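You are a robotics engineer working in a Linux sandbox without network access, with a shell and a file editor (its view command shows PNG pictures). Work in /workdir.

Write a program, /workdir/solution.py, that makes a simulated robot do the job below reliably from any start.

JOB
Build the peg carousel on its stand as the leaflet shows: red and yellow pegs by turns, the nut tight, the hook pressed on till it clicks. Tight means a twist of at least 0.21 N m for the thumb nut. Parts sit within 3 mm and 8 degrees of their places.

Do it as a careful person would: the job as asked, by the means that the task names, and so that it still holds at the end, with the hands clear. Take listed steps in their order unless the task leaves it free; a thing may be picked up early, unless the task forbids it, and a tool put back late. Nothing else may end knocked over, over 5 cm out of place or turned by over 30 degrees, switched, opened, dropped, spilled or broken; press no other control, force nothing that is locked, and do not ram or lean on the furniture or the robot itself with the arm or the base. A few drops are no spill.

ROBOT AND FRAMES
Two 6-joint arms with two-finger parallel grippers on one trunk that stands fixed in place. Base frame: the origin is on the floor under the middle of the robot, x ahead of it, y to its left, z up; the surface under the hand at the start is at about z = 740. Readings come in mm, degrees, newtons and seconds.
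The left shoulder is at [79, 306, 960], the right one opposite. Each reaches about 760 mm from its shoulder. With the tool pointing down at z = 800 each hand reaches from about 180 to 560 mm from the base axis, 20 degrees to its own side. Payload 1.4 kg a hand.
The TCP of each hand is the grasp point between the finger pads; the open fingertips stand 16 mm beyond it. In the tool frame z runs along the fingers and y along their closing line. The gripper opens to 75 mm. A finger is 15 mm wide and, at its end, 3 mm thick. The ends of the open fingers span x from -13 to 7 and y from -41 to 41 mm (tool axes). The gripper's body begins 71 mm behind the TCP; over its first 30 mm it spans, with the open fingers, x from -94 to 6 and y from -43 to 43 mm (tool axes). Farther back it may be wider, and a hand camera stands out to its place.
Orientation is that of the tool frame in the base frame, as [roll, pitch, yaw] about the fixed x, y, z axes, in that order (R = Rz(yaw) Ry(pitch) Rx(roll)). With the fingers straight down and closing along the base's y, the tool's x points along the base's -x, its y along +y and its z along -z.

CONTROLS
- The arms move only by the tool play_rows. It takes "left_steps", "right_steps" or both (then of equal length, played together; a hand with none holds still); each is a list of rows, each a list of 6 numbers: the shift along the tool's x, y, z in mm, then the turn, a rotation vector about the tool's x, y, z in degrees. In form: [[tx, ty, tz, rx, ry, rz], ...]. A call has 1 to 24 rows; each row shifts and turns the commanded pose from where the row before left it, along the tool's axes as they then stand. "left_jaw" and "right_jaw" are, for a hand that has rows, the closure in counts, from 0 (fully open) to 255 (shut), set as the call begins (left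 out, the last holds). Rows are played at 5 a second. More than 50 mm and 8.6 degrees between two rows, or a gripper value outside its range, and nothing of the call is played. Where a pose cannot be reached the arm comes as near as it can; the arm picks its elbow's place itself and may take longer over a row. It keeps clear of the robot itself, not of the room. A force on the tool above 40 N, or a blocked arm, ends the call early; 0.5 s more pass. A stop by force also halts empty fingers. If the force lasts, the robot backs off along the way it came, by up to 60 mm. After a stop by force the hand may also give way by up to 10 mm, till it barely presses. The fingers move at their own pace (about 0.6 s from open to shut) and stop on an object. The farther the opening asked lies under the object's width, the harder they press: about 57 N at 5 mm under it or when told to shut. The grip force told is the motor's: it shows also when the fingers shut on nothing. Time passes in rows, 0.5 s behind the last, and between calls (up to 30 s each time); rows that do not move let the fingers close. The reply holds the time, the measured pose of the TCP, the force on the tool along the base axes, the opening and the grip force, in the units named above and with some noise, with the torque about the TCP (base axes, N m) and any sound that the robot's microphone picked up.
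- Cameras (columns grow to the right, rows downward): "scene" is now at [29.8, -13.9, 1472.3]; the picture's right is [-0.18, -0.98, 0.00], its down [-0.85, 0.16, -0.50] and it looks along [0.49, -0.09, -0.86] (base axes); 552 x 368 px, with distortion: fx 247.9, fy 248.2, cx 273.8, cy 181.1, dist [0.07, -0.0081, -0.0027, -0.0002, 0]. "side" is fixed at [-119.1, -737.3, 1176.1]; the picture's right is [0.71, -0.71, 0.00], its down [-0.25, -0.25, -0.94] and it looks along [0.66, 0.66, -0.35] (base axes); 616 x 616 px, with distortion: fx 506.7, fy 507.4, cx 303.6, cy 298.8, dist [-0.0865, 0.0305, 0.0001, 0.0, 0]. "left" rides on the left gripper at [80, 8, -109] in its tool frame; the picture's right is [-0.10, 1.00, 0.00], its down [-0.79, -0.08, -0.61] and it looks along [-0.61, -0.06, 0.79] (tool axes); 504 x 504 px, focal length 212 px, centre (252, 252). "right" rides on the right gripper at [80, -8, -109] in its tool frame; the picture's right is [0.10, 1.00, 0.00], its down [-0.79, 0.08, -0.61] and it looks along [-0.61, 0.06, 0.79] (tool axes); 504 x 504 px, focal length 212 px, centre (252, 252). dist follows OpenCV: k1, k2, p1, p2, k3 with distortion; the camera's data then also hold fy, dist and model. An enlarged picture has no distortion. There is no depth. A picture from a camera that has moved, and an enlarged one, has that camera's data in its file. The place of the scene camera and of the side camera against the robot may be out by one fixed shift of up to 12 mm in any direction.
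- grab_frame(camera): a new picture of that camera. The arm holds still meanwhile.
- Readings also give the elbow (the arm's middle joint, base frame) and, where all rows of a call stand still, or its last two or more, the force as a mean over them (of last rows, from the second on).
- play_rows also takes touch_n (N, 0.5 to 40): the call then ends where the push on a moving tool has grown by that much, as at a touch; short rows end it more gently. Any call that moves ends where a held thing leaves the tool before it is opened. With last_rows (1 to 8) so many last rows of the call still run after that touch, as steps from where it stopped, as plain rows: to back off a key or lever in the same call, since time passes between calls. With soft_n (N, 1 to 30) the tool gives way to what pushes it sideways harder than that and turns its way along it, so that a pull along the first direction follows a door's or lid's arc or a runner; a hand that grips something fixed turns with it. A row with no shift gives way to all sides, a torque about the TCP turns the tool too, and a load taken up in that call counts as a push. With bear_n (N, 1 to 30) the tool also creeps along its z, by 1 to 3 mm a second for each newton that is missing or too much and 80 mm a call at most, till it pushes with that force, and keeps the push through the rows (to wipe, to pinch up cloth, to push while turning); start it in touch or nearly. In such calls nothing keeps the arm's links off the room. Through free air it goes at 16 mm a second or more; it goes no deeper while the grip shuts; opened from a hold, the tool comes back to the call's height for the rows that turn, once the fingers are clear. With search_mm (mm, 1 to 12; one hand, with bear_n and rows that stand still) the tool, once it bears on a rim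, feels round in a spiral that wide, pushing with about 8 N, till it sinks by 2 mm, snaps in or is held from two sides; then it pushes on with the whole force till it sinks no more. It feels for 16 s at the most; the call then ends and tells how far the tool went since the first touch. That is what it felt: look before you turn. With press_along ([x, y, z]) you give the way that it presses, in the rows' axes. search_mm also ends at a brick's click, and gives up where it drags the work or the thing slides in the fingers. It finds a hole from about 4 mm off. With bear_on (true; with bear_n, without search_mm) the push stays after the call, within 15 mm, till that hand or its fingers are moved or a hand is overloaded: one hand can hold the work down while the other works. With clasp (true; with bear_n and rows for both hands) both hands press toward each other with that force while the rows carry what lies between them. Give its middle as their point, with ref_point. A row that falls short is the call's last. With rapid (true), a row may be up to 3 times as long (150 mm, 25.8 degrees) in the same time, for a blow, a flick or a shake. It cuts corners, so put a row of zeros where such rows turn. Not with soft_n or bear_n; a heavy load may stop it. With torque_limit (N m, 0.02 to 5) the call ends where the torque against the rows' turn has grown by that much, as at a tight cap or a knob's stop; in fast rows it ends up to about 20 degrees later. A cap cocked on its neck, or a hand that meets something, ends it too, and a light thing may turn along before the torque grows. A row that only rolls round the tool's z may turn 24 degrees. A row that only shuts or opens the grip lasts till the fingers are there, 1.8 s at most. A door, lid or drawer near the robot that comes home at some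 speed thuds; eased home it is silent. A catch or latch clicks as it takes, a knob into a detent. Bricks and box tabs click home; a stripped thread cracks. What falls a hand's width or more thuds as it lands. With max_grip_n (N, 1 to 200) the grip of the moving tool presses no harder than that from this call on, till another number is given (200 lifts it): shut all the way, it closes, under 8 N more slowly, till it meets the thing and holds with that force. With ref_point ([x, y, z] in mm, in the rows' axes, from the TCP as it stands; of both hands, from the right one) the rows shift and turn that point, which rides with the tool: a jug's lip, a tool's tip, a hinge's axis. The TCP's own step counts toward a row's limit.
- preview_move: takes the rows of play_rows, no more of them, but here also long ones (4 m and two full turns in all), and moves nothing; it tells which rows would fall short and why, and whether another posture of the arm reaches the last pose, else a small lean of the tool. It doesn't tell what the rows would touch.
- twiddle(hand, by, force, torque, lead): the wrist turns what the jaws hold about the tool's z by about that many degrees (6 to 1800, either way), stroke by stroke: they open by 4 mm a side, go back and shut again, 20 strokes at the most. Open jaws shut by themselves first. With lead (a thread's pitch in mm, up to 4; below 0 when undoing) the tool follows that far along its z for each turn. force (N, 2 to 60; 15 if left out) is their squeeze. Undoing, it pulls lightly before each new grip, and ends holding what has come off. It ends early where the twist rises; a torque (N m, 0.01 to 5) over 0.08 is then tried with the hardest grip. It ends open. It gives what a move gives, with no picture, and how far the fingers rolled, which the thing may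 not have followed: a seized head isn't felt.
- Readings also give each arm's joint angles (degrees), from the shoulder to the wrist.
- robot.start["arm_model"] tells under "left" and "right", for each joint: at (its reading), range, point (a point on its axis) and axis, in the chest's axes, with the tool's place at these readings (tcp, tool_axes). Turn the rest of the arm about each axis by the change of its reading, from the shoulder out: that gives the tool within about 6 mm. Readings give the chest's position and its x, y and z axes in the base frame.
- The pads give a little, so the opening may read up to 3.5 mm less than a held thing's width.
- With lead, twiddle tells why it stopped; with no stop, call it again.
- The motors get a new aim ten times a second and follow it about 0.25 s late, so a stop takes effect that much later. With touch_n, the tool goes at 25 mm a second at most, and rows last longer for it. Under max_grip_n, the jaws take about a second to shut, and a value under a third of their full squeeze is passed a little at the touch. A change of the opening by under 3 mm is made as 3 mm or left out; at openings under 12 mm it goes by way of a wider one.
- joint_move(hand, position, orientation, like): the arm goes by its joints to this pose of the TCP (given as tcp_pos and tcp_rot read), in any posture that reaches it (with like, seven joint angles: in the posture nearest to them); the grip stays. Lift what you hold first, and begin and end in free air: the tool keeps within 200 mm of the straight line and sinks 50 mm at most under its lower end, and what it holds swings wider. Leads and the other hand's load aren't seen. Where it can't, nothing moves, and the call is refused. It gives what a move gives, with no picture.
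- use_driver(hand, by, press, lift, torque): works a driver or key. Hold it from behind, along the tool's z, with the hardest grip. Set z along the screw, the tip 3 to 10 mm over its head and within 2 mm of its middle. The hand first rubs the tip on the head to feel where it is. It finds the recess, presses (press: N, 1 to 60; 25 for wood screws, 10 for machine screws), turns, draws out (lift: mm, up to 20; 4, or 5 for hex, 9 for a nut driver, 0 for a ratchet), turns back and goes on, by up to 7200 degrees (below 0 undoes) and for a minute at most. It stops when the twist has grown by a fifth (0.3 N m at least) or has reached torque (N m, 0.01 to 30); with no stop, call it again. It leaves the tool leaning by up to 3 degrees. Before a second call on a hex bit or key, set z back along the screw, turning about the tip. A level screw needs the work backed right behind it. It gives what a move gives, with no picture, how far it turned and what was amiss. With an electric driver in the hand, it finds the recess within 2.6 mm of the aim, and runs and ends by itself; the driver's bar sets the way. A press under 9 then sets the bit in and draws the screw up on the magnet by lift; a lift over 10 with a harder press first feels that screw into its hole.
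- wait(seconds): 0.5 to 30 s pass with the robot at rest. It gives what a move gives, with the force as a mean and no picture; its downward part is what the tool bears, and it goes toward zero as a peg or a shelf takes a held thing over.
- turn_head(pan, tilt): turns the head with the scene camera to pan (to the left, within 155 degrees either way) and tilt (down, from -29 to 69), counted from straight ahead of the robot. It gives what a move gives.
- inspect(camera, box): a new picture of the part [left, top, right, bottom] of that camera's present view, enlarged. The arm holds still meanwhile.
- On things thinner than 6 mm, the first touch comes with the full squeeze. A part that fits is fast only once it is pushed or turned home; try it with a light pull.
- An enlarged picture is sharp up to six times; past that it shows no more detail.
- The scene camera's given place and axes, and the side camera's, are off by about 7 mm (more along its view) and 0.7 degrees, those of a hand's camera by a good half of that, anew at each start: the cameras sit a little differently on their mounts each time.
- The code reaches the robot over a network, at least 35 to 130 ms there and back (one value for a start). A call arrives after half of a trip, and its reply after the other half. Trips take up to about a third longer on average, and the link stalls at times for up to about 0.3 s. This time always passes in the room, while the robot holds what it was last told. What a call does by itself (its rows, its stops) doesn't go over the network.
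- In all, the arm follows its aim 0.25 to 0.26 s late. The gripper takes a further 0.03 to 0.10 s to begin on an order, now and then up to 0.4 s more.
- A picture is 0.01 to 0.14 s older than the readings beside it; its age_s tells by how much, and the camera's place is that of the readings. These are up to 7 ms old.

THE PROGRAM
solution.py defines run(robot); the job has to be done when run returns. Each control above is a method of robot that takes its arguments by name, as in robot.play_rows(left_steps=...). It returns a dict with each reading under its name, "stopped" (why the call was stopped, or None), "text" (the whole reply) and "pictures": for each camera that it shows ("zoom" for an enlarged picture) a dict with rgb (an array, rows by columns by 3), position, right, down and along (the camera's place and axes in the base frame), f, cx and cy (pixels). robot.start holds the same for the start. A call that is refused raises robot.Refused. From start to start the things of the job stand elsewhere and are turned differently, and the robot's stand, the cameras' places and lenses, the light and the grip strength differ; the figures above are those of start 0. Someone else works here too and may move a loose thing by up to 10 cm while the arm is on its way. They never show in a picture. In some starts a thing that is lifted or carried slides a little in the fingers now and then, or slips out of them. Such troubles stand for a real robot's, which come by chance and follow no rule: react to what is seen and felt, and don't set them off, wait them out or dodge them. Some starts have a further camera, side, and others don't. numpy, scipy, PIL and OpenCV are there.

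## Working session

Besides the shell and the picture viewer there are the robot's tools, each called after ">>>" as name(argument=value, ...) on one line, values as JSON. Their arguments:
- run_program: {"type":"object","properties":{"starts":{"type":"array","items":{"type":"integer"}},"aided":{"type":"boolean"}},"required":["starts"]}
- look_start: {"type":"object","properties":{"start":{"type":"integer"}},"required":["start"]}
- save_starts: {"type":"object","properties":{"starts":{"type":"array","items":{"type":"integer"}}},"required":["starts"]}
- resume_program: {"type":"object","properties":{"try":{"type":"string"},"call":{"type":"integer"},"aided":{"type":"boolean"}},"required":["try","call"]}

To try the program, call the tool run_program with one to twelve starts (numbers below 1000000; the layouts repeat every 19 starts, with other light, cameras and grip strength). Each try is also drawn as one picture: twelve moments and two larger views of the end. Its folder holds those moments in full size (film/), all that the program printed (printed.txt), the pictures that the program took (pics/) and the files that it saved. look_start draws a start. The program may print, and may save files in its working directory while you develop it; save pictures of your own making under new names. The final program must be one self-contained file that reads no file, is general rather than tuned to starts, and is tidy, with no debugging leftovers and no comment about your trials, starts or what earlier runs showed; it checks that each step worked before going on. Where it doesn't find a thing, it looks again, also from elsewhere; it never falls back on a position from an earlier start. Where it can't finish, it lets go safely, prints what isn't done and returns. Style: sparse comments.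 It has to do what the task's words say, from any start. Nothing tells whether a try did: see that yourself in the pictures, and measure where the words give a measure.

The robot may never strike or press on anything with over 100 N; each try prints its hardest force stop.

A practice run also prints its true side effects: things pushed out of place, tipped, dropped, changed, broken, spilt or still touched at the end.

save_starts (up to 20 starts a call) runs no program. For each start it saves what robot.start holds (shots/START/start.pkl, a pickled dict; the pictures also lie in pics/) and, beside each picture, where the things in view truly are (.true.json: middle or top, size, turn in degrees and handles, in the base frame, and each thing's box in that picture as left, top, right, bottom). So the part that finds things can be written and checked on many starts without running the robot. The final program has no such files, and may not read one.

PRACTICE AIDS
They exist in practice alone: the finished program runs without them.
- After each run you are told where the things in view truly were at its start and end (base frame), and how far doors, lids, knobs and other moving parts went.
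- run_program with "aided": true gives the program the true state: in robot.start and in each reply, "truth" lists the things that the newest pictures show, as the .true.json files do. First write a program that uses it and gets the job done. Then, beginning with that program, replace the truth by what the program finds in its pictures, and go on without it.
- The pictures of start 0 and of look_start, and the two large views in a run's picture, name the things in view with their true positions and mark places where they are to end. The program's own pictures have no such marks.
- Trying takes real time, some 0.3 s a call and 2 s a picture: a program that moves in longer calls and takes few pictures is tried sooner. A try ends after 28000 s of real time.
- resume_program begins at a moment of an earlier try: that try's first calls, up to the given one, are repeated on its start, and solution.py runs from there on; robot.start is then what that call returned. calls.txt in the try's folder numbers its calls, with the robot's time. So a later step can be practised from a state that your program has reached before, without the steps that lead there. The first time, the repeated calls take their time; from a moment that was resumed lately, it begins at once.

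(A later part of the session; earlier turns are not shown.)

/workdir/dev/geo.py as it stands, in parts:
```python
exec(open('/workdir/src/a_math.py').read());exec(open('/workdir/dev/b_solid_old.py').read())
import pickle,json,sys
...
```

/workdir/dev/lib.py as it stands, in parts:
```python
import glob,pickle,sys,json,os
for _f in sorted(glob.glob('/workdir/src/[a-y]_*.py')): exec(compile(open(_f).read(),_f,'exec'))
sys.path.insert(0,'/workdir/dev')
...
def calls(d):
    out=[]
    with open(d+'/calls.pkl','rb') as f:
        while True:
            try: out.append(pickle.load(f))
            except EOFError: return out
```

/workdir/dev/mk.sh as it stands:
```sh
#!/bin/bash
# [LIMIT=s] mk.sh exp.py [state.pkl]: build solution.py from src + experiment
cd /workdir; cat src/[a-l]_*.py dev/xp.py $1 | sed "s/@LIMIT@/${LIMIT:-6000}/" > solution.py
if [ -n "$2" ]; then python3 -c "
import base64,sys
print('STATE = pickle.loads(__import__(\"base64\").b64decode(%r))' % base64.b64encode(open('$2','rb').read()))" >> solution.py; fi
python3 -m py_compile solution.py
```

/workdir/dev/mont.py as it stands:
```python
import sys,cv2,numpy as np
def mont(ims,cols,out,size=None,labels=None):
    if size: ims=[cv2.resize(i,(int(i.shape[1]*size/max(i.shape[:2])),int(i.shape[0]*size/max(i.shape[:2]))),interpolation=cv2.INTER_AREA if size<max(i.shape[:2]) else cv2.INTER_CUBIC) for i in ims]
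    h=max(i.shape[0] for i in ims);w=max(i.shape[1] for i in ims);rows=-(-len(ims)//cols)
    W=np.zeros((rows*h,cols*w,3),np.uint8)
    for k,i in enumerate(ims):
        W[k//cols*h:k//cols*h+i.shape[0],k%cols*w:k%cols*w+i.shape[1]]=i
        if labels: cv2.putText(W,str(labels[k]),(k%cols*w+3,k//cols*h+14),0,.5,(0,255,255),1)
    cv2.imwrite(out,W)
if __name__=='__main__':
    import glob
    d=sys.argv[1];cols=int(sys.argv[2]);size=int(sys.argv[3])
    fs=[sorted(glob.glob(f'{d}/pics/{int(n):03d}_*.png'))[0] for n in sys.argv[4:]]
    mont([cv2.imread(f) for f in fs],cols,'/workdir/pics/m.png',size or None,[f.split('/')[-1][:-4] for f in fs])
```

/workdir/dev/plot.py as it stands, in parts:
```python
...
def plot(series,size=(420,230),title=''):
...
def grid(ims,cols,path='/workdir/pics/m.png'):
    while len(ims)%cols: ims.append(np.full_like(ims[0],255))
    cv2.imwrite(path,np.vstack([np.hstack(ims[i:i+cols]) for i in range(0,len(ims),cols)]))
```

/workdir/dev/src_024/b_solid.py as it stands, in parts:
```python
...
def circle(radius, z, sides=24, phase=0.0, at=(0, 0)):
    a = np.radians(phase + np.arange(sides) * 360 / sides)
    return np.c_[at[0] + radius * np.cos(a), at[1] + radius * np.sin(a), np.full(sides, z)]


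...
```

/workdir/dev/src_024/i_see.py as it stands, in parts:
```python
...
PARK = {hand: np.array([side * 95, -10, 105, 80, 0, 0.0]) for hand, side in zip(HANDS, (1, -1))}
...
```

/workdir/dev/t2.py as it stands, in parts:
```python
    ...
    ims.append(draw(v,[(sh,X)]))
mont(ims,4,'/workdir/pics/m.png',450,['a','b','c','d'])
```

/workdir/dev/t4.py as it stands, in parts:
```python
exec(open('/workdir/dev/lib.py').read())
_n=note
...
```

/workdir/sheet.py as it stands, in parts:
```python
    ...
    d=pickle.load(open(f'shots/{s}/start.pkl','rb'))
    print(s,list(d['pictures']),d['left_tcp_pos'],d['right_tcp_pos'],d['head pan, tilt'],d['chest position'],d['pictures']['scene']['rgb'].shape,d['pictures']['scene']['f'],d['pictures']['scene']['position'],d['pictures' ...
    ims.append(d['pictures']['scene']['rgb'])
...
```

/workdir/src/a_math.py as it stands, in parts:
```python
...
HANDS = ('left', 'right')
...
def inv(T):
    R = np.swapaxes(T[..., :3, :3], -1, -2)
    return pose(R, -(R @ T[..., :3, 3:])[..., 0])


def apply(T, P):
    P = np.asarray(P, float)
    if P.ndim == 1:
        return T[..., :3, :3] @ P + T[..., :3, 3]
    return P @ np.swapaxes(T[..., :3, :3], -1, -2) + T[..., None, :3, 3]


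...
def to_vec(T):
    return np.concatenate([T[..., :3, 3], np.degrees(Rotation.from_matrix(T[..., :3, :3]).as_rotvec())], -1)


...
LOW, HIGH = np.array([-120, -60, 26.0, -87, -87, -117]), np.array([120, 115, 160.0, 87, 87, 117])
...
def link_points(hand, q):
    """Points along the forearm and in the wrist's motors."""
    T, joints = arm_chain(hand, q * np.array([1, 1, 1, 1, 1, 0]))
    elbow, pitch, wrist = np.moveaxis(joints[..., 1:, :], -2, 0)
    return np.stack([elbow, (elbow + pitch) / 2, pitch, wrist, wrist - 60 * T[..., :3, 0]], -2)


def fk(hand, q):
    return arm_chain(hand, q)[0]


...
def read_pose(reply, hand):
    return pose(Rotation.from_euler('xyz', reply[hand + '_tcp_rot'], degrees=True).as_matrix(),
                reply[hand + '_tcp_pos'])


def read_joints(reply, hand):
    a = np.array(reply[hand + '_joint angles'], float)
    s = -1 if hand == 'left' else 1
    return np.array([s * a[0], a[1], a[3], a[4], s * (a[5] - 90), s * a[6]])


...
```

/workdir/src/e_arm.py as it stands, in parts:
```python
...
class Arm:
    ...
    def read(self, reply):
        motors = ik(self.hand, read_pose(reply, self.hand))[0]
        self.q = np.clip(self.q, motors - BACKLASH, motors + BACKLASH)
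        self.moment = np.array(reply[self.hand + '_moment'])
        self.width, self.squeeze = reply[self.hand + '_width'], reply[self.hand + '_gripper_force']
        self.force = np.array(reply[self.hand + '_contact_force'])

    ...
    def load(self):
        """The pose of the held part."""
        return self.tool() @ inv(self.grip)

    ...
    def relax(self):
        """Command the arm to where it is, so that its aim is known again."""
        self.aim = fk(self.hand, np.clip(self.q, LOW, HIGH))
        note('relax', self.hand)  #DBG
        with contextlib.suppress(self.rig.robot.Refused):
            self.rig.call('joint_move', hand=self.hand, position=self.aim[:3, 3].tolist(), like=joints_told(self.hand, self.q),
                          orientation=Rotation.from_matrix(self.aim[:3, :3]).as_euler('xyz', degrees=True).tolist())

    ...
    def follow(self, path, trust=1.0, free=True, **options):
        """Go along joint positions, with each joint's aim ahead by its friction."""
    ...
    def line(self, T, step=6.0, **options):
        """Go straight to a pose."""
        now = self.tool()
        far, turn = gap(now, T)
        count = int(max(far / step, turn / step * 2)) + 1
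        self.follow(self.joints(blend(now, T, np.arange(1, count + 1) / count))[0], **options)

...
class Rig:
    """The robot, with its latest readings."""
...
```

```bash
cd /workdir; export OMP_NUM_THREADS=1; cat > dev/e_body.py <<'E'


def run(robot):
    rig = Rig(robot)
    arm = rig.arms['left']
    rig.arms['right'].follow(np.linspace(rig.arms['right'].q, PARK['right'], 17)[1:])
    rng = np.random.default_rng(0)
    out = []
    q = rng.uniform(LOW + 2, HIGH - 2, (400000, 6))
    T = fk('left', q)
    p = T[:, :3, 3]
    L = link_points('left', q)
    ok = (p[:, 0] > 230) & (p[:, 2] > 750) & (p[:, 2] < 1100) & (T[:, 2, 2] < 0.4) & (np.hypot(L[:, 1:, 0], L[:, 1:, 1]).min(1) < 260) & (p[:, 1] > -250)
    for qq, X in zip(q[ok][:700], T[ok][:700]):
        v = to_vec(inv(arm.aim) @ X)
        try:
            r = robot.preview_move(left_steps=[[float(a) for a in v]])
            out.append((qq, r['text']))
        except robot.Refused as e:
            out.append((qq, 'REF' + str(e)))
    pickle.dump(out, open('probe.pkl', 'wb'))
    print(ok.sum(), out[0][1], out[1][1], out[2][1])
E
dev/mk.sh dev/e_body.py
```

```text
(no output)
```

>>> run_program(starts=[1])

```text
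start 1: the program ran to its end; ended at 55 s after 701 calls; force stops 0; side effects: none; picture: runs/028_start1/film.png
truly, at the start (base frame, mm): carousel arm middle [375.0, 166.0, 763.0], turned -90.0 degrees; carousel arm middle [507.0, 264.0, 755.0], turned 80.0 degrees; carousel arm middle [428.0, 28.0, 755.0], turned 158.0 degrees; carousel arm middle [604.0, 33.0, 755.0], turned 108.0 degrees; carousel arm middle [559.0, 166.0, 763.0], turned -90.0 degrees; carousel arm middle [633.0, 169.0, 762.0], turned -120.0 degrees; hub cover middle [653.0, -416.0, 757.0], turned 12.0 degrees; red hanging peg middle [480.0, -263.0, 781.0], turned -1.0 degrees; red hanging peg middle [505.0, -351.0, 781.0], turned 27.0 degrees; red hanging peg middle [514.0, -432.0, 781.0], turned -89.0 degrees; yellow hanging peg middle [439.0, -238.0, 781.0], turned 43.0 degrees; yellow hanging peg middle [360.0, -375.0, 781.0], turned -81.0 degrees; yellow hanging peg middle [358.0, -413.0, 781.0], turned -159.0 degrees; thumb nut middle [588.0, -279.0, 754.0], turned -133.0 degrees; swivel hook middle [569.0, -199.0, 756.0], turned -168.0 degrees; carousel hub middle [510.0, -100.0, 828.0], turned -90.0 degrees
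truly, at the end (base frame, mm): carousel arm middle [375.0, 166.0, 763.0], turned -90.0 degrees; carousel arm middle [507.0, 264.0, 755.0], turned 80.0 degrees; carousel arm middle [428.0, 28.0, 755.0], turned 158.0 degrees; carousel arm middle [604.0, 33.0, 755.0], turned 108.0 degrees; carousel arm middle [559.0, 166.0, 763.0], turned -90.0 degrees; carousel arm middle [633.0, 169.0, 762.0], turned -120.0 degrees; hub cover middle [653.0, -416.0, 757.0], turned 12.0 degrees; red hanging peg middle [480.0, -263.0, 781.0], turned -1.0 degrees; red hanging peg middle [505.0, -351.0, 781.0], turned 27.0 degrees; red hanging peg middle [514.0, -432.0, 781.0], turned -89.0 degrees; yellow hanging peg middle [439.0, -238.0, 781.0], turned 43.0 degrees; yellow hanging peg middle [360.0, -375.0, 781.0], turned -81.0 degrees; yellow hanging peg middle [358.0, -413.0, 781.0], turned -159.0 degrees; thumb nut middle [588.0, -279.0, 754.0], turned -133.0 degrees; swivel hook middle [569.0, -199.0, 756.0], turned -168.0 degrees
7526 left hand would fall short: row 1 (row 1: the arm would meet the robot's body; short by 42.0 mm and 31.0 degrees; no clear posture reaches the last pose from here; it does with the tool turned by [10.0, -5.0, 10.0] degrees about the base axes) every row is in reach every row is in reach
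```

```bash
cd /workdir; export OMP_NUM_THREADS=1; cat > /tmp/a.py <<'E'
exec(open('/workdir/src/a_math.py').read())
import pickle,collections,re
np.set_printoptions(precision=0,suppress=True,linewidth=170)
o=pickle.load(open('runs/028_start1/probe.pkl','rb'))
print(collections.Counter(re.sub(r'[-\d.]+','',t)[:110] for q,t in o))
q=np.array([a for a,t in o]);bad=np.array(['body' in t for a,t in o]);good=np.array(['every row' in t for a,t in o])
L=link_points('left',q);T=fk('left',q)
import matplotlib; matplotlib.use('Agg'); import matplotlib.pyplot as plt
fig,ax=plt.subplots(2,5,figsize=(18,8))
for k in range(5):
    P=L[:,k]
    for r,(a,b) in enumerate(((0,1),(0,2))):
        ax[r,k].plot(P[bad,a],P[bad,b],'r.',ms=3);ax[r,k].plot(P[good,a],P[good,b],'g.',ms=3);ax[r,k].grid()
plt.tight_layout();plt.savefig('pics/m.png',dpi=70)
E
python3 /tmp/a.py
```

```text
Counter({'every row is in reach': 545, "left hand would fall short: row  (row : the arm would meet the robot's body; short by  mm and  degrees; no cle": 92, 'left hand would fall short: row  (row : joint  at its end ( is at the shoulder); short by  mm and  degrees; an': 40, 'left hand would fall short: row  (row : joint  at its end ( is at the shoulder); short by  mm and  degrees; no': 14, "left hand would fall short: row  (row : the arm would meet the robot's body; short by  mm and  degrees; anothe": 5, 'left hand would fall short: row  (row : the arm would meet the other arm; short by  mm and  degrees; no clear ': 3, 'left hand would fall short: row  (row : joint ,  at its end ( is at the shoulder); short by  mm and  degrees; ': 1})Traceback (most recent call last):
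  File "/tmp/a.py", line 8, in <module>
    import matplotlib; matplotlib.use('Agg'); import matplotlib.pyplot as plt
    ^^^^^^^^^^^^^^^^^
ModuleNotFoundError: No module named 'matplotlib'
```

```bash
cd /workdir; export OMP_NUM_THREADS=1; cat > /tmp/a.py <<'E'
exec(open('/workdir/src/a_math.py').read())
import pickle,collections,re
np.set_printoptions(precision=0,suppress=True,linewidth=170)
o=pickle.load(open('runs/028_start1/probe.pkl','rb'))
q=np.array([a for a,t in o]);bad=np.array(['body' in t and 'no clear' in t for a,t in o]);good=np.array(['every row' in t for a,t in o])
L=link_points('left',q);T=fk('left',q)
L=np.concatenate([L,apply(T,np.array([[-44,0,-71.]]))],1)
im=np.full((600,1500,3),255,np.uint8)
for k in range(1,6):
    P=L[:,k]
    for r,(a,b,o0) in enumerate(((0,1,-250),(0,2,700))):
        x0=(k-1)*300
        for g in range(0,600,100):
            cv2.line(im,(x0+g//2,r*300),(x0+g//2,r*300+300),(220,220,220));cv2.line(im,(x0,r*300+300-g//2),(x0+300,r*300+300-g//2),(220,220,220))
        for p,bb,gg in zip(P,bad,good):
            if bb or gg: cv2.circle(im,(int(x0+p[a]/2),int(r*300+300-(p[b]-o0)/2)),2,(0,0,255) if bb else (0,160,0),-1)
cv2.imwrite('pics/m.png',im)
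for k in range(1,6):
    r=np.hypot(*L[:,k,:2].T); print(k,np.sort(r[good])[:6], np.sort(r[bad])[-6:])
E
python3 /tmp/a.py
```

```text
1 [ 79.  82.  86.  87.  88. 110.] [237. 242. 247. 252. 254. 255.]
2 [68. 72. 78. 83. 89. 90.] [245. 252. 257. 261. 272. 277.]
3 [ 70.  77.  87.  97.  98. 102.] [278. 284. 289. 302. 331. 349.]
4 [76. 86. 89. 94. 95. 99.] [296. 298. 305. 325. 342. 342.]
5 [160. 166. 167. 170. 173. 173.] [343. 344. 346. 371. 381. 387.]
```

View /workdir/pics/m.png

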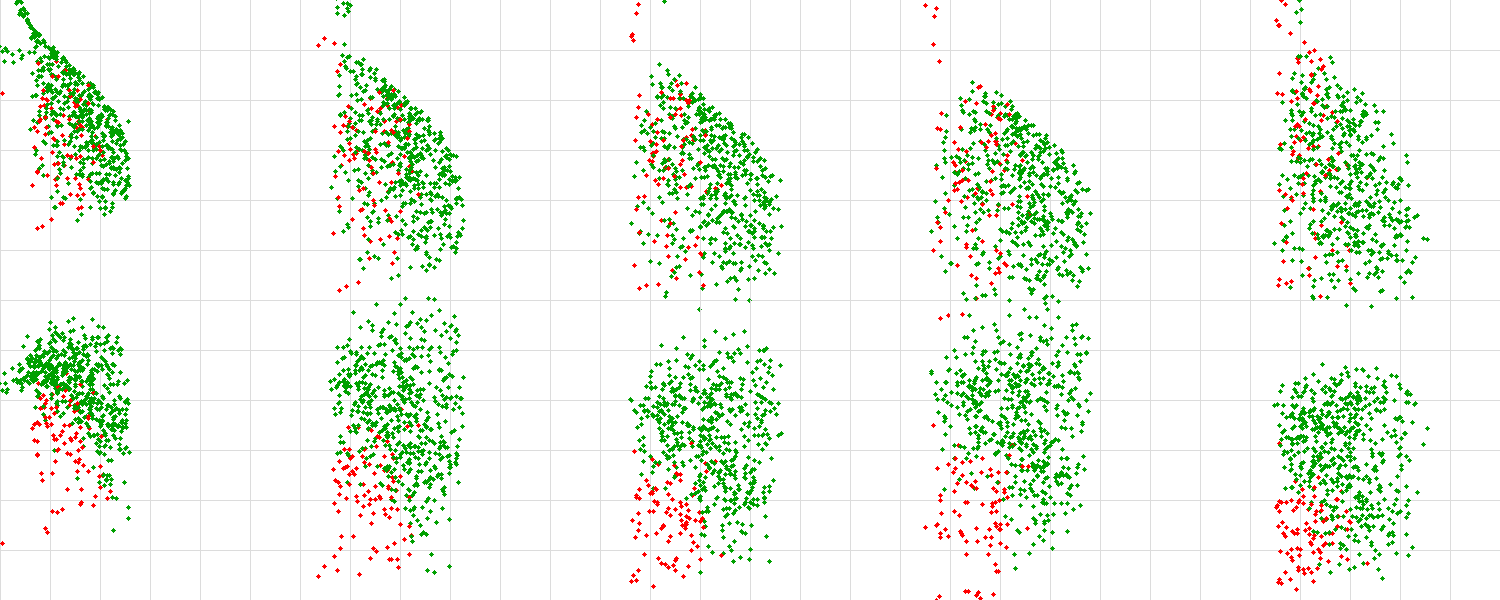

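```bash
cd /workdir; export OMP_NUM_THREADS=1; cat > /tmp/a.py <<'E'
exec(open('/workdir/src/a_math.py').read())
import pickle,collections,re
np.set_printoptions(precision=0,suppress=True,linewidth=170)
o=pickle.load(open('runs/028_start1/probe.pkl','rb'))
q=np.array([a for a,t in o]);bad=np.array(['body' in t and 'no clear' in t for a,t in o]);good=np.array(['every row' in t for a,t in o])
L=link_points('left',q);T=fk('left',q)
L=np.concatenate([L,apply(T,np.array([[-44,0,-71.]]))],1)
for X,Z in ((155,895),(155,920),(155,940),(145,920),(165,920),(165,940)):
    d=np.linalg.norm(np.maximum(L[:,1:][...,[0,2]]-[X,Z],0),axis=-1)
    dd=np.maximum(L[:,1:,0]-X,L[:,1:,2]-Z)
    for name,D in (('euclid',d),('max',dd)):
        m=D.min(1)
        print(X,Z,name,'bad top',np.sort(m[bad])[-8:],'good low',np.percentile(m[good],[0,1,3,6,10]))
dd=np.maximum(L[:,1:,0]-155,L[:,1:,2]-920)
for n in np.flatnonzero(bad)[np.argsort(-dd[bad].min(1))[:6]]: print(q[n],dd[n],T[n,:3,3],apply(T[n],np.array([80,0,-125.])))
print(link_points('left',np.array([-71,63,47,46,-46,-62.])))
E
python3 /tmp/a.py
```

```text
155 895 euclid bad top [ 57.  58.  61.  65.  85.  87. 111. 114.] good low [20. 30. 47. 60. 71.]
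155 895 max bad top [54. 56. 56. 62. 65. 78. 82. 88.] good low [18. 28. 42. 53. 64.]
155 920 euclid bad top [40. 45. 48. 51. 68. 77. 94. 95.] good low [ 1. 17. 35. 47. 57.]
155 920 max bad top [40. 40. 44. 48. 56. 58. 69. 76.] good low [ 1. 16. 34. 44. 53.]
155 940 euclid bad top [33. 33. 35. 45. 60. 65. 78. 84.] good low [ 0.  4. 27. 37. 48.]
155 940 max bad top [33. 33. 35. 44. 51. 56. 64. 76.] good low [-19.   4.  24.  34.  46.]
145 920 euclid bad top [ 48.  50.  50.  60.  77.  84. 100. 103.] good low [ 1. 22. 43. 54. 65.]
145 920 max bad top [45. 48. 49. 54. 66. 68. 74. 86.] good low [ 1. 21. 38. 47. 61.]
165 920 euclid bad top [40. 41. 43. 43. 60. 70. 87. 88.] good low [ 1. 11. 29. 40. 51.]
165 920 max bad top [34. 40. 40. 43. 48. 53. 66. 69.] good low [ 1. 11. 27. 37. 47.]
165 940 euclid bad top [25. 28. 29. 35. 51. 56. 73. 75.] good low [ 0.  1. 21. 31. 43.]
165 940 max bad top [25. 28. 29. 34. 46. 48. 54. 66.] good low [-19.   1.  18.  27.  41.]
[ -62.   34.  101.   55.  -36. -108.] [195. 130.  76. 103. 119.] [280.  15. 817.] [177. -78. 869.]
[-49.  -3. 141.  65. -70. -31.] [232. 161.  93.  69.  86.] [250. 309. 957.] [111. 268. 988.]
[-65.  29. 127. -38. -27. -56.] [171.  71.  58.  90. 128.] [ 307. -139.  858.] [ 163. -102.  857.]
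[-56.  15. 131.  39. -27. -96.] [211. 127.  56.  89.  87.] [236. 108. 805.] [139.  23. 879.]
[-74.  20. 126.  19. -36. -15.] [204. 120.  48.  64.  53.] [232.  26. 820.] [118.  94. 886.]
[-60.  65. 119. -68. -68. 105.] [ 44.  55.  88. 101. 181.] [403.  42. 789.] [280.  84. 859.]
[[ 143.   59. 1080.]
 [ 184.  -60. 1066.]
 [ 225. -178. 1052.]
 [ 235. -207.  985.]
 [ 252. -259. 1009.]]
```

```bash
cd /workdir; export OMP_NUM_THREADS=1; cat > /tmp/a.py <<'E'
exec(open('/workdir/dev/lib.py').read().replace("'/workdir/src/[a-y]_*.py'","'/workdir/src/[a]_*.py'"))
np.set_printoptions(precision=0,suppress=True,linewidth=170)
for d in ('runs/026_start3','runs/022_start1'):
  k=0
  for c in calls(d):
    if "robot's body" in c['r'].get('text','') and k<2:
        k+=1
        for h in HANDS:
            q=read_joints(c['r'],h);print(c['n'],h,q,link_points(h,q).tolist() and link_points(h,q).round().astype(int).tolist(),fk(h,q)[:3,3],apply(fk(h,q),np.array([80,0,-125.])))
        print(c['r']['text'].split('\n')[0][:200], c['r'].get('head pan, tilt'))
E
python3 /tmp/a.py; sed -n '/^10[5-9][0-9] /p' runs/026_start3/out.txt | cut -c1-150 | head -14
```

```text
1058 1642s at 4.6 [ 3.6  -4.07 -3.06  0.28 -0.14 -0.5 ] [ 3.  -0.5 -1. ] 
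1059 1644s TROUBLE the fingers do not get round a yellow 
1059 1644s STATE 1059 real 3197 
1059 1644s travel right 21 -72.0 [-95. -10. 105.  80.   0.   0.] 
1069 1649s hub [ 0.62 -0.27  0.   -0.    0.    0.09] [ 0.98  0.91 37.  ] 
1069 1649s shows ('arm', 90) 1.7 px [  0.9    0.06 146.  ] 
1069 1649s shows ('arm', 330) 4.8 px [  0.93   0.07 128.  ] 
1069 1649s shows ('arm', 30) 1.0 px [  0.93   0.06 127.  ] 
1069 1649s shows ('arm', 270) 0.7 px [  0.94   0.07 110.  ] 
1069 1649s shows ('arm', 150) 1.1 px [  0.96   0.07 114.  ] 
1069 1649s shows ('arm', 210) 1.5 px [  0.95   0.07 115.  ] 
1069 1649s shows ('cover', 0) 1.4 px [  0.94   0.14 150.  ] 
1069 1649s shows ('nut', 0) 0.5 px [ 0.78  0.36 45.  ] 
1069 1649s shows ('hook', 0) 1.1 px [  0.82   0.15 133.  ] Traceback (most recent call last):
  File "/tmp/a.py", line 1, in <module>
    exec(open('/workdir/dev/lib.py').read().replace("'/workdir/src/[a-y]_*.py'","'/workdir/src/[a]_*.py'"))
    ~~~~^^^^^^^^^^^^^^^^^^^^^^^^^^^^^^^^^^^^^^^^^^^^^^^^^^^^^^^^^^^^^^^^^^^^^^^^^^^^^^^^^^^^^^^^^^^^^^^^^^^
  File "<string>", line 38, in <module>
NameError: name 'SHAPES' is not defined
```

```bash
cd /workdir; export OMP_NUM_THREADS=1; sed -i 's/\[a\]_/[a-c]_/' /tmp/a.py; python3 /tmp/a.py; sed -n '/^10[7-9][0-9] /p' runs/026_start3/out.txt | cut -c1-150 | head -14
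```

```text
1086 left [-72.  63.  47.  49. -46. -62.] [[140, 58, 1081], [179, -61, 1067], [218, -180, 1054], [226, -206, 985], [244, -259, 1007]] [ 326. -209.  845.] [ 178. -208.  864.]
1086 right [-94. -10. 106.  79.  -0.   1.] [[62, -276, 1220], [53, -401, 1237], [43, -526, 1254], [43, -532, 1180], [39, -591, 1185]] [  47. -501. 1011.] [  54. -412. 1129.]
time_s: 1679.6 [-0.1, 56.9]
1089 left [-72.  63.  47.  49. -46. -63.] [[140, 58, 1081], [179, -61, 1067], [218, -180, 1052], [226, -205, 983], [244, -259, 1005]] [ 325. -207.  842.] [ 178. -206.  862.]
1089 right [-94. -10. 106.  79.  -0.   1.] [[62, -276, 1220], [53, -401, 1237], [43, -526, 1254], [43, -532, 1180], [39, -591, 1185]] [  47. -501. 1011.] [  54. -412. 1129.]
time_s: 1681.8 [-0.1, 56.9]
1017 left [ 96. -11. 105.  80.  -0.  -0.] [[63, 270, 1219], [51, 394, 1240], [39, 517, 1261], [38, 524, 1187], [32, 584, 1192]] [  40.  495. 1017.] [  50.  405. 1135.]
1017 right [-85. -43. 133.  79.  -0.  34.] [[47, -139, 1152], [57, -262, 1182], [67, -384, 1212], [68, -397, 1139], [73, -456, 1150]] [  93. -390.  969.] [ 130. -298. 1081.]
time_s: 1475.2 [0.0, 57.0]
1034 left [ 96. -11. 105.  80.  -0.  -0.] [[63, 270, 1219], [51, 394, 1240], [39, 517, 1261], [38, 524, 1187], [32, 584, 1192]] [  40.  495. 1017.] [  50.  405. 1135.]
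1034 right [-84. -44. 133.  80.  -0.  36.] [[44, -137, 1150], [56, -258, 1182], [68, -380, 1213], [69, -394, 1141], [75, -453, 1152]] [  95. -388.  971.] [ 132. -296. 1081.]
time_s: 1492.3 [0.0, 57.0]
1070 1656s travel left 40 -1.5 [-71.  62.  48.  47. -46. -62.] 
1073 1666s look left sup 0.74 0.74 n 1012 tries 0 doubt 4 [-0.06  0.72 -1.18  0.18  0.13 -0.05]  [v284]
1074 1666s examine yellow mean 0.72 sup 0.98 0 [-0.18  0.29  2.97 -0.01  0.13 -0.06]  [v285]
1083 1675s at 3.9 [ 0.44  1.02 -3.13  0.39  0.18  0.31] [-0.1 -0.2 -1.3] 
1084 1677s TROUBLE the fingers do not get round a yellow 
1084 1677s STATE 1084 real 3246 
1086 1680s !! play_rows None ["left hand out of reach, approached as far as the arm can: row 2 (row 2: the arm would meet the robot's body; short by 4
1086 1680s relax left 
1087 1680s TROUBLE the left hand stopped short: out of reach 
1087 1680s STATE 1087 real 3249 
1089 1682s !! play_rows None ["left hand out of reach, approached as far as the arm can: row 1 (row 1: the arm would meet the robot's body; short by 7
1089 1682s relax left 
1090 1683s TROUBLE the left hand stopped short: out of reach 
1090 1683s STATE 1090 real 3251 
```

```bash
cd /workdir; export OMP_NUM_THREADS=1; cat dev/c.py; python3 dev/c.py 3:26 1070 1084 | cut -c1-200; python3 dev/c.py 3:26 1046 1059 | cut -c1-200
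```

```text
# c.py START[:RUN] first last : joint aims and readings per call
exec(open('/workdir/dev/lib.py').read().replace("'/workdir/src/[a-y]_*.py'","'/workdir/src/[a-b]_*.py'").replace("SH=dict","#"))
a=sys.argv[1].split(':');C=calls(rundir(a[0],int(a[1]) if len(a)>1 else None));prev=None
for c in C:
    if 'left_tcp_pos' not in c['r']: continue
    for h in HANDS:
        if h+'_steps' in c['k'] and int(sys.argv[2])<=c['n']<=int(sys.argv[3]):
            q=ik(h,read_pose(c['r'],h))[0];aim=ik(h,c['aim'][h])[0];p=prev or c
            print(c['n'],h[0],len(c['k'][h+'_steps']),'daim',aim-ik(h,p['aim'][h])[0],'dq',q-ik(h,read_pose(p['r'],h))[0],'lag',aim-q,'F',c['r'][h+'_contact_force'],c['r'][h+'_width'],q.round() if c['n']==int(sys.argv[2]) else '')
    prev=c
1070 l 1 daim [-0.45  0.57 -0.27 -0.54  0.52  0.14] dq [-0.3   0.02  0.03 -0.05 -0.01 -0.1 ] lag [ 0.24  0.01 -0.12  0.13  0.1   0.21] F [-0.6, -1.7, -0.3] 50.6 [ 95. -10. 105.  80.   0.  -0.]
1071 l 24 daim [-166.65   72.7   -58.15  -33.35  -46.72  -62.23] dq [-116.92   23.18  -20.74  -24.98  -18.56  -43.41] lag [-49.49  49.53 -37.54  -8.25 -28.07 -18.61] F [-5.4, 3.6, -3.1] 50.6 
1072 l 17 daim [0. 0. 0. 0. 0. 0.] dq [-49.19  49.8  -38.63  -7.73 -27.62 -18.27] lag [-0.3  -0.27  1.09 -0.51 -0.45 -0.34] F [-1.7, 6.3, 0.0] 50.6 
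1075 l 1 daim [ 0.53  0.22 -1.1   0.61  0.53  0.45] dq [ 0.29 -0.2   0.74 -0.82  0.1   0.13] lag [-0.06  0.15 -0.75  0.92 -0.01 -0.01] F [0.1, 0.3, 0.3] 37.4 
1076 l 3 daim [ 2.35  1.59  1.3  -4.05  1.21  3.09] dq [ 1.99  0.47  0.79 -3.16  0.65  2.82] lag [ 0.3   1.27 -0.24  0.03  0.55  0.25] F [0.2, 1.2, 2.3] 37.4 
1077 l 7 daim [ 2.31  3.89 -3.62 -3.12  1.04  2.99] dq [ 2.42  4.26 -3.61 -2.02  1.23  2.73] lag [ 0.18  0.9  -0.25 -1.07  0.35  0.52] F [-3.0, 9.0, 0.8] 37.4 
1078 l 1 daim [-0.73  0.26 -0.11 -0.33 -0.16 -0.22] dq [-0.33  0.46 -0.71 -0.26 -0.02  0.03] lag [-0.21  0.7   0.34 -1.14  0.22  0.27] F [-0.6, 3.4, 0.2] 37.4 
1079 l 1 daim [-0.1  -0.29  0.22  1.89 -0.69 -0.11] dq [-0.03 -0.07  0.55  0.54 -0.06  0.14] lag [-0.29  0.48  0.01  0.21 -0.4   0.02] F [2.4, -5.5, 0.5] 37.4 
1080 l 1 daim [-0.07 -0.16 -0.58 -0.99  0.18 -0.46] dq [-0.15  0.46 -1.65  0.29 -0.11 -0.26] lag [-0.21 -0.14  1.09 -1.06 -0.11 -0.18] F [-2.3, 10.6, 0.4] 37.4 
1081 l 1 daim [ 0.77  0.8   0.37  1.7  -0.27  0.09] dq [ 0.29  0.26  0.48  0.32 -0.09 -0.01] lag [ 0.28  0.4   0.98  0.32 -0.29 -0.09] F [-0.8, 2.6, 0.8] 37.4 
1082 l 1 daim [ 0.05 -1.11 -0.42 -0.89  0.13 -0.25] dq [ 0.15 -0.15  0.3  -0.36 -0.03 -0.  ] lag [ 0.17 -0.56  0.26 -0.21 -0.13 -0.33] F [1.7, -6.1, -0.7] 37.4 
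1083 l 1 daim [-0.69 -0.26 -0.13  0.1   0.07  0.14] dq [-0.3  -0.09  0.29 -0.32  0.04 -0.17] lag [-0.22 -0.73 -0.15  0.22 -0.1  -0.02] F [-0.1, -0.2, -1.3] 37.4 
1084 l 7 daim [-4.29 -5.88  4.16  7.03 -2.12 -6.06] dq [-4.3  -5.57  4.09  6.05 -1.56 -5.3 ] lag [-0.21 -1.04 -0.08  1.2  -0.66 -0.77] F [0.8, 0.4, -0.4] 37.4 
1046 r 1 daim [-0.25  1.13  0.15 -0.7  -0.02 -0.32] dq [-0.    0.05 -0.01  0.06  0.1  -0.01] lag [ 0.34 -0.52  0.33  0.08 -0.17  0.18] F [-0.7, 0.2, -0.7] 51.2 [27. 33. 83. 62. -0. 90.]
1047 r 17 daim [-18.16 -49.88  75.11 -67.72   8.31 -79.95] dq [-18.75 -48.33  74.94 -69.34   7.22 -80.13] lag [ 0.94 -2.08  0.5   1.7   0.92  0.36] F [3.5, 0.5, -0.3] 51.2 
1050 r 1 daim [-0.58  1.62 -0.3  -1.5  -0.96 -0.15] dq [-0.48  0.79 -0.03 -1.1  -0.29 -0.39] lag [ 0.84 -1.25  0.23  1.3   0.25  0.6 ] F [-2.7, 0.4, 1.2] 37.4 
1051 r 3 daim [ 0.17  9.29 -2.7  -5.32 -0.97 -0.99] dq [ 0.06  9.13 -2.25 -5.12 -0.75 -0.83] lag [ 0.95 -1.09 -0.22  1.1   0.03  0.44] F [-3.1, -0.1, 1.5] 37.4 
1052 r 6 daim [-1.6  10.32 -2.36 -8.02 -0.41  0.15] dq [-1.84 10.55 -2.86 -8.03 -1.06 -0.36] lag [ 1.19 -1.31  0.28  1.11  0.68  0.95] F [-1.2, 0.2, 2.5] 37.4 
1053 r 1 daim [ 0.27 -1.38  1.09 -0.03  0.14  0.16] dq [ 0.32 -0.17  0.09 -0.    0.16  0.14] lag [ 1.14 -2.52  1.28  1.08  0.65  0.97] F [3.0, 0.1, -1.9] 37.4 
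1054 r 1 daim [ 0.02 -0.   -0.01  0.01  0.11  0.1 ] dq [ 0.   -0.02  0.02 -0.    0.    0.  ] lag [ 1.16 -2.5   1.25  1.09  0.76  1.07] F [2.0, 0.4, -1.8] 37.4 
1055 r 1 daim [ 0.01 -0.    0.02 -0.03  0.12  0.12] dq [ 0.14 -0.06 -0.01  0.01  0.35  0.24] lag [ 1.03 -2.44  1.28  1.05  0.53  0.95] F [2.1, -1.0, -1.5] 37.4 
1056 r 1 daim [ 0.12 -0.   -0.01  0.02 -0.22 -0.38] dq [ 0.05  0.01  0.09  0.01 -0.02 -0.09] lag [ 1.1  -2.46  1.18  1.07  0.33  0.66] F [2.6, -0.3, -1.4] 37.4 
1057 r 1 daim [-0.    0.01  0.02 -0.04 -0.14 -0.25] dq [ 0.    0.03  0.01 -0.03  0.    0.  ] lag [ 1.09 -2.48  1.19  1.07  0.19  0.41] F [2.7, -0.5, -0.7] 37.4 
1058 r 1 daim [-0.01  0.   -0.01  0.   -0.08 -0.15] dq [ 0.   -0.02  0.02 -0.    0.    0.  ] lag [ 1.09 -2.46  1.16  1.07  0.1   0.25] F [3.0, -0.5, -1.0] 37.4 
1059 r 7 daim [  0.53 -18.06   3.31  14.97   1.16   1.23] dq [  0.33 -18.41   3.76  13.53   0.22   0.5 ] lag [ 1.29 -2.11  0.71  2.51  1.04  0.98] F [3.7, -0.3, -1.7] 37.4 
```

```bash
cd /workdir; export OMP_NUM_THREADS=1; cat > /tmp/a.py <<'E'
exec(open('/workdir/dev/lib.py').read().replace("'/workdir/src/[a-y]_*.py'","'/workdir/src/[a-c]_*.py'"))
np.set_printoptions(precision=1,suppress=True,linewidth=170)
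for d in ('runs/026_start3','runs/026_start1'):
  C=calls(d)
  for h in HANDS:
    rows=[(c['n'],to_vec(c['aim'][h]@inv(read_pose(c['r'],h)))[3:],c['aim'][h][:3,3]-read_pose(c['r'],h)[:3,3]) for c in C if h+'_steps' in c['k'] and h+'_jaw' in c['k']]
    print(d,h,[c['n'] for c in C if c['name']=='joint_move' and c['k']['hand']==h][:5])
    for k in range(0,len(rows),14):
        r=rows[k:k+14];print('  ',r[0][0],np.median([x[1] for x in r],0),np.median([x[2] for x in r],0))
E
python3 /tmp/a.py
```

```text
runs/026_start3 left [597, 727, 1087, 1090, 1093]
   65 [-0.1 -0.1 -0.1] [ 0.6 -0.5  0.2]
   213 [-0.1 -0.2  0. ] [ 0.9 -0.4  1.1]
   459 [ 0.1 -0.   0. ] [ 0.2  0.3 -0.1]
   530 [ 0.1 -0.1  0. ] [ 0.1 -0.   0.7]
   598 [-0.   0.  -0.1] [ 0.1 -0.1 -0. ]
   828 [ 0.  0. -0.] [0.1 0.1 0.4]
   1109 [-0. -0.  0.] [0.1 0.1 0.8]
runs/026_start3 right [288]
   36 [-0.  0. -0.] [ 0.2 -0.1  0.2]
   367 [-0.   0.1  0. ] [-1.4  0.8  0.6]
   894 [0.  0.2 0.1] [-3.5  2.4  1.2]
   1046 [0.2 0.1 0.2] [-3.4  2.7  1.8]
runs/026_start1 left [245]
   43 [-0.  -0.1  0. ] [ 0.3 -0.1  0.9]
   243 [ 0.  -0.2 -0.1] [0.4 0.2 0.9]
   654 [0. 0. 0.] [-0.1 -0.2 -0.1]
   1047 [-0.1  0.  -0.1] [0.2 0.1 0.3]
runs/026_start1 right []
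   62 [-0.  -0.1  0.1] [0.4 0.1 0.5]
   293 [ 0.1  0.  -0. ] [-0.2 -0.   0.2]
   490 [0.1 0.  0.1] [-0.1 -0.2  0.8]
   555 [ 0.1 -0.   0.1] [-0.1 -0.1  0.8]
   648 [ 0.1 -0.1  0.1] [ 0.2 -0.2  0.7]
   829 [-0.  -0.2  0.1] [0.7 0.1 1.5]
   950 [ 0.  -0.1 -0.1] [ 0.6 -0.1  0.8]
```

```bash
cd /workdir; export OMP_NUM_THREADS=1; cat > /tmp/a.py <<'E'
exec(open('/workdir/dev/lib.py').read().replace("'/workdir/src/[a-y]_*.py'","'/workdir/src/[a-c]_*.py'"))
np.set_printoptions(precision=1,suppress=True,linewidth=170)
C=calls('runs/026_start3');h='right'
for c in C:
    if c['n'] in (287,288): print(c['n'],c['name'],c['r']['stopped'],c['r']['text'][:0],[l for l in c['r']['text'].split('\n') if ':' not in l[:24] or 'hand' in l][:3])
    if c['n']>280 and (h+'_steps' in c['k'] and h+'_jaw' in c['k'] or c['n']==288): print(c['n'],to_vec(c['aim'][h]@inv(read_pose(c['r'],h)))[3:],c['aim'][h][:3,3]-read_pose(c['r'],h)[:3,3],read_joints(c['r'],h).round())
E
python3 /tmp/a.py | cut -c1-300 | head -36
```

```text
287 play_rows None  ['right hand out of reach, approached as far as the arm can: row 12 (row 12: the arm would meet the other arm; short by 8.0 mm and 2.0 degrees)', "right joints allow a turn about the tool's z of: [10.0, 0.0]"]
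288 joint_move None  []
288 [-0.  0.  0.] [-0.1  0.3 -0.1] [  8.  30.  86.  58. -44. -74.]
309 [ 0. -0. -0.] [-0.2 -0.   0.4] [-95. -10. 105.  80.   0.   0.]
314 [ 0.   0.1 -0.1] [ 0.2 -0.8 -0. ] [53. 50. 76. 21. 14. 20.]
320 [-0.   0.1  0. ] [ 0.6  0.1 -0.1] [51. 61. 65. 20. 12. 20.]
335 [-0.  -0.  -0.1] [ 0.6 -0.5  0.3] [34. 37. 95. 22.  3.  9.]
352 [-0.1  0.  -0.1] [-0.3 -0.   0.2] [-95. -10. 105.  80.  -0.   0.]
357 [-0.1  0.3 -0.5] [-1.2 -2.3  0.2] [-10.  56.  66.  31. -33. -43.]
367 [ 0.   0.1 -0.2] [-0.8 -1.7 -2.4] [ -7.  66.  58.  28. -32. -40.]
382 [ 0.1 -0.  -0.1] [ 0.5 -0.3  0.5] [35. 39. 91.  9.  7. 12.]
388 [ 0.1 -0.2 -0. ] [ 1.5 -0.4  1.5] [36. 30. 98. 12.  8. 12.]
407 [-0.   0.1 -0. ] [ 0.1 -0.6 -0.5] [15. 51. 67. 52. 20. 60.]
412 [-0.1  0.1  0.1] [-0.5  0.2 -0.2] [13. 57. 69. 43. 19. 58.]
431 [ 0.2 -0.2 -0.1] [0.9 0.4 0.8] [33. 52. 56. 48. -1.  2.]
792 [0.2 0.2 0.1] [-3.8  2.3  1.2] [-94. -10. 105.  79.  -0.   2.]
797 [-0.2  0.   0.1] [-2.1  0.5  0.7] [ 18.  47.  72.  50.  -8. -46.]
802 [-0.1  0.5  0.1] [-4.4  1.5 -0.2] [ 9. 48. 73. 55. -4. 70.]
807 [-0.   0.  -0.1] [-1.6  1.5  1.3] [ 15.  43.  82.  42. -14. -49.]
817 [-0.   0.  -0.2] [-3.1  1.8 -1.6] [ 16.  50.  80.  37. -16. -48.]
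834 [0.  0.2 0.2] [-2.8  2.7  0.3] [  9.  40.  89.  50. -31.  87.]
880 [-0.1  0.1  0.1] [-2.4  1.1  1.5] [-94. -10. 106.  79.  -0.   1.]
884 [-0.1 -0.   0.2] [-1.2  1.6  1.6] [  4.  25. 102.  30.   6.  14.]
894 [-0.   0.3  0.1] [-4.4  2.3 -0.5] [ 3. 35. 97. 26.  5. 12.]
914 [ 0.2  0.  -0.1] [-2.4  1.7  2.4] [ 45.  44.  74.  40.  -8. -11.]
920 [0.2 0.1 0.1] [-3.8  3.   2.6] [ 43.  38.  74.  45.  -8. -13.]
924 [0.  0.4 0.2] [-3.6  2.7  0.2] [ -9.  27.  99.  32.  -5. -11.]
944 [-0.   0.1  0.2] [-4.   2.1  2.7] [-92. -10. 106.  78.  -0.   3.]
949 [ 0.1 -0.1 -0.2] [-3.   2.7  3. ] [25. 30. 92. 55. 24. 87.]
970 [-0.   0.   0.2] [-1.5  2.8  2.4] [-94. -10. 106.  78.  -0.   2.]
975 [ 0.   0.1 -0.2] [-2.1  1.8  2.1] [  16.   33.   86.   66.  -13. -102.]
985 [0.1 0.2 0.1] [-3.5  2.2  1.2] [  18.   38.   91.   56.  -15. -100.]
1006 [0.  0.2 0. ] [-3.5  2.8  0.8] [21. 48. 67. 51.  6. 24.]
1012 [0.1 0.3 0.2] [-3.4  1.7  0.8] [21. 44. 64. 58.  6. 24.]
1016 [-0.   0.2  0.2] [-2.1  3.4  0.6] [-19.  21. 105.  54.   1.  83.]
1024 [ 0.1  0.1 -0. ] [-3.4  2.1  0.9] [-19.  26. 111.  44.   1.  83.]
```

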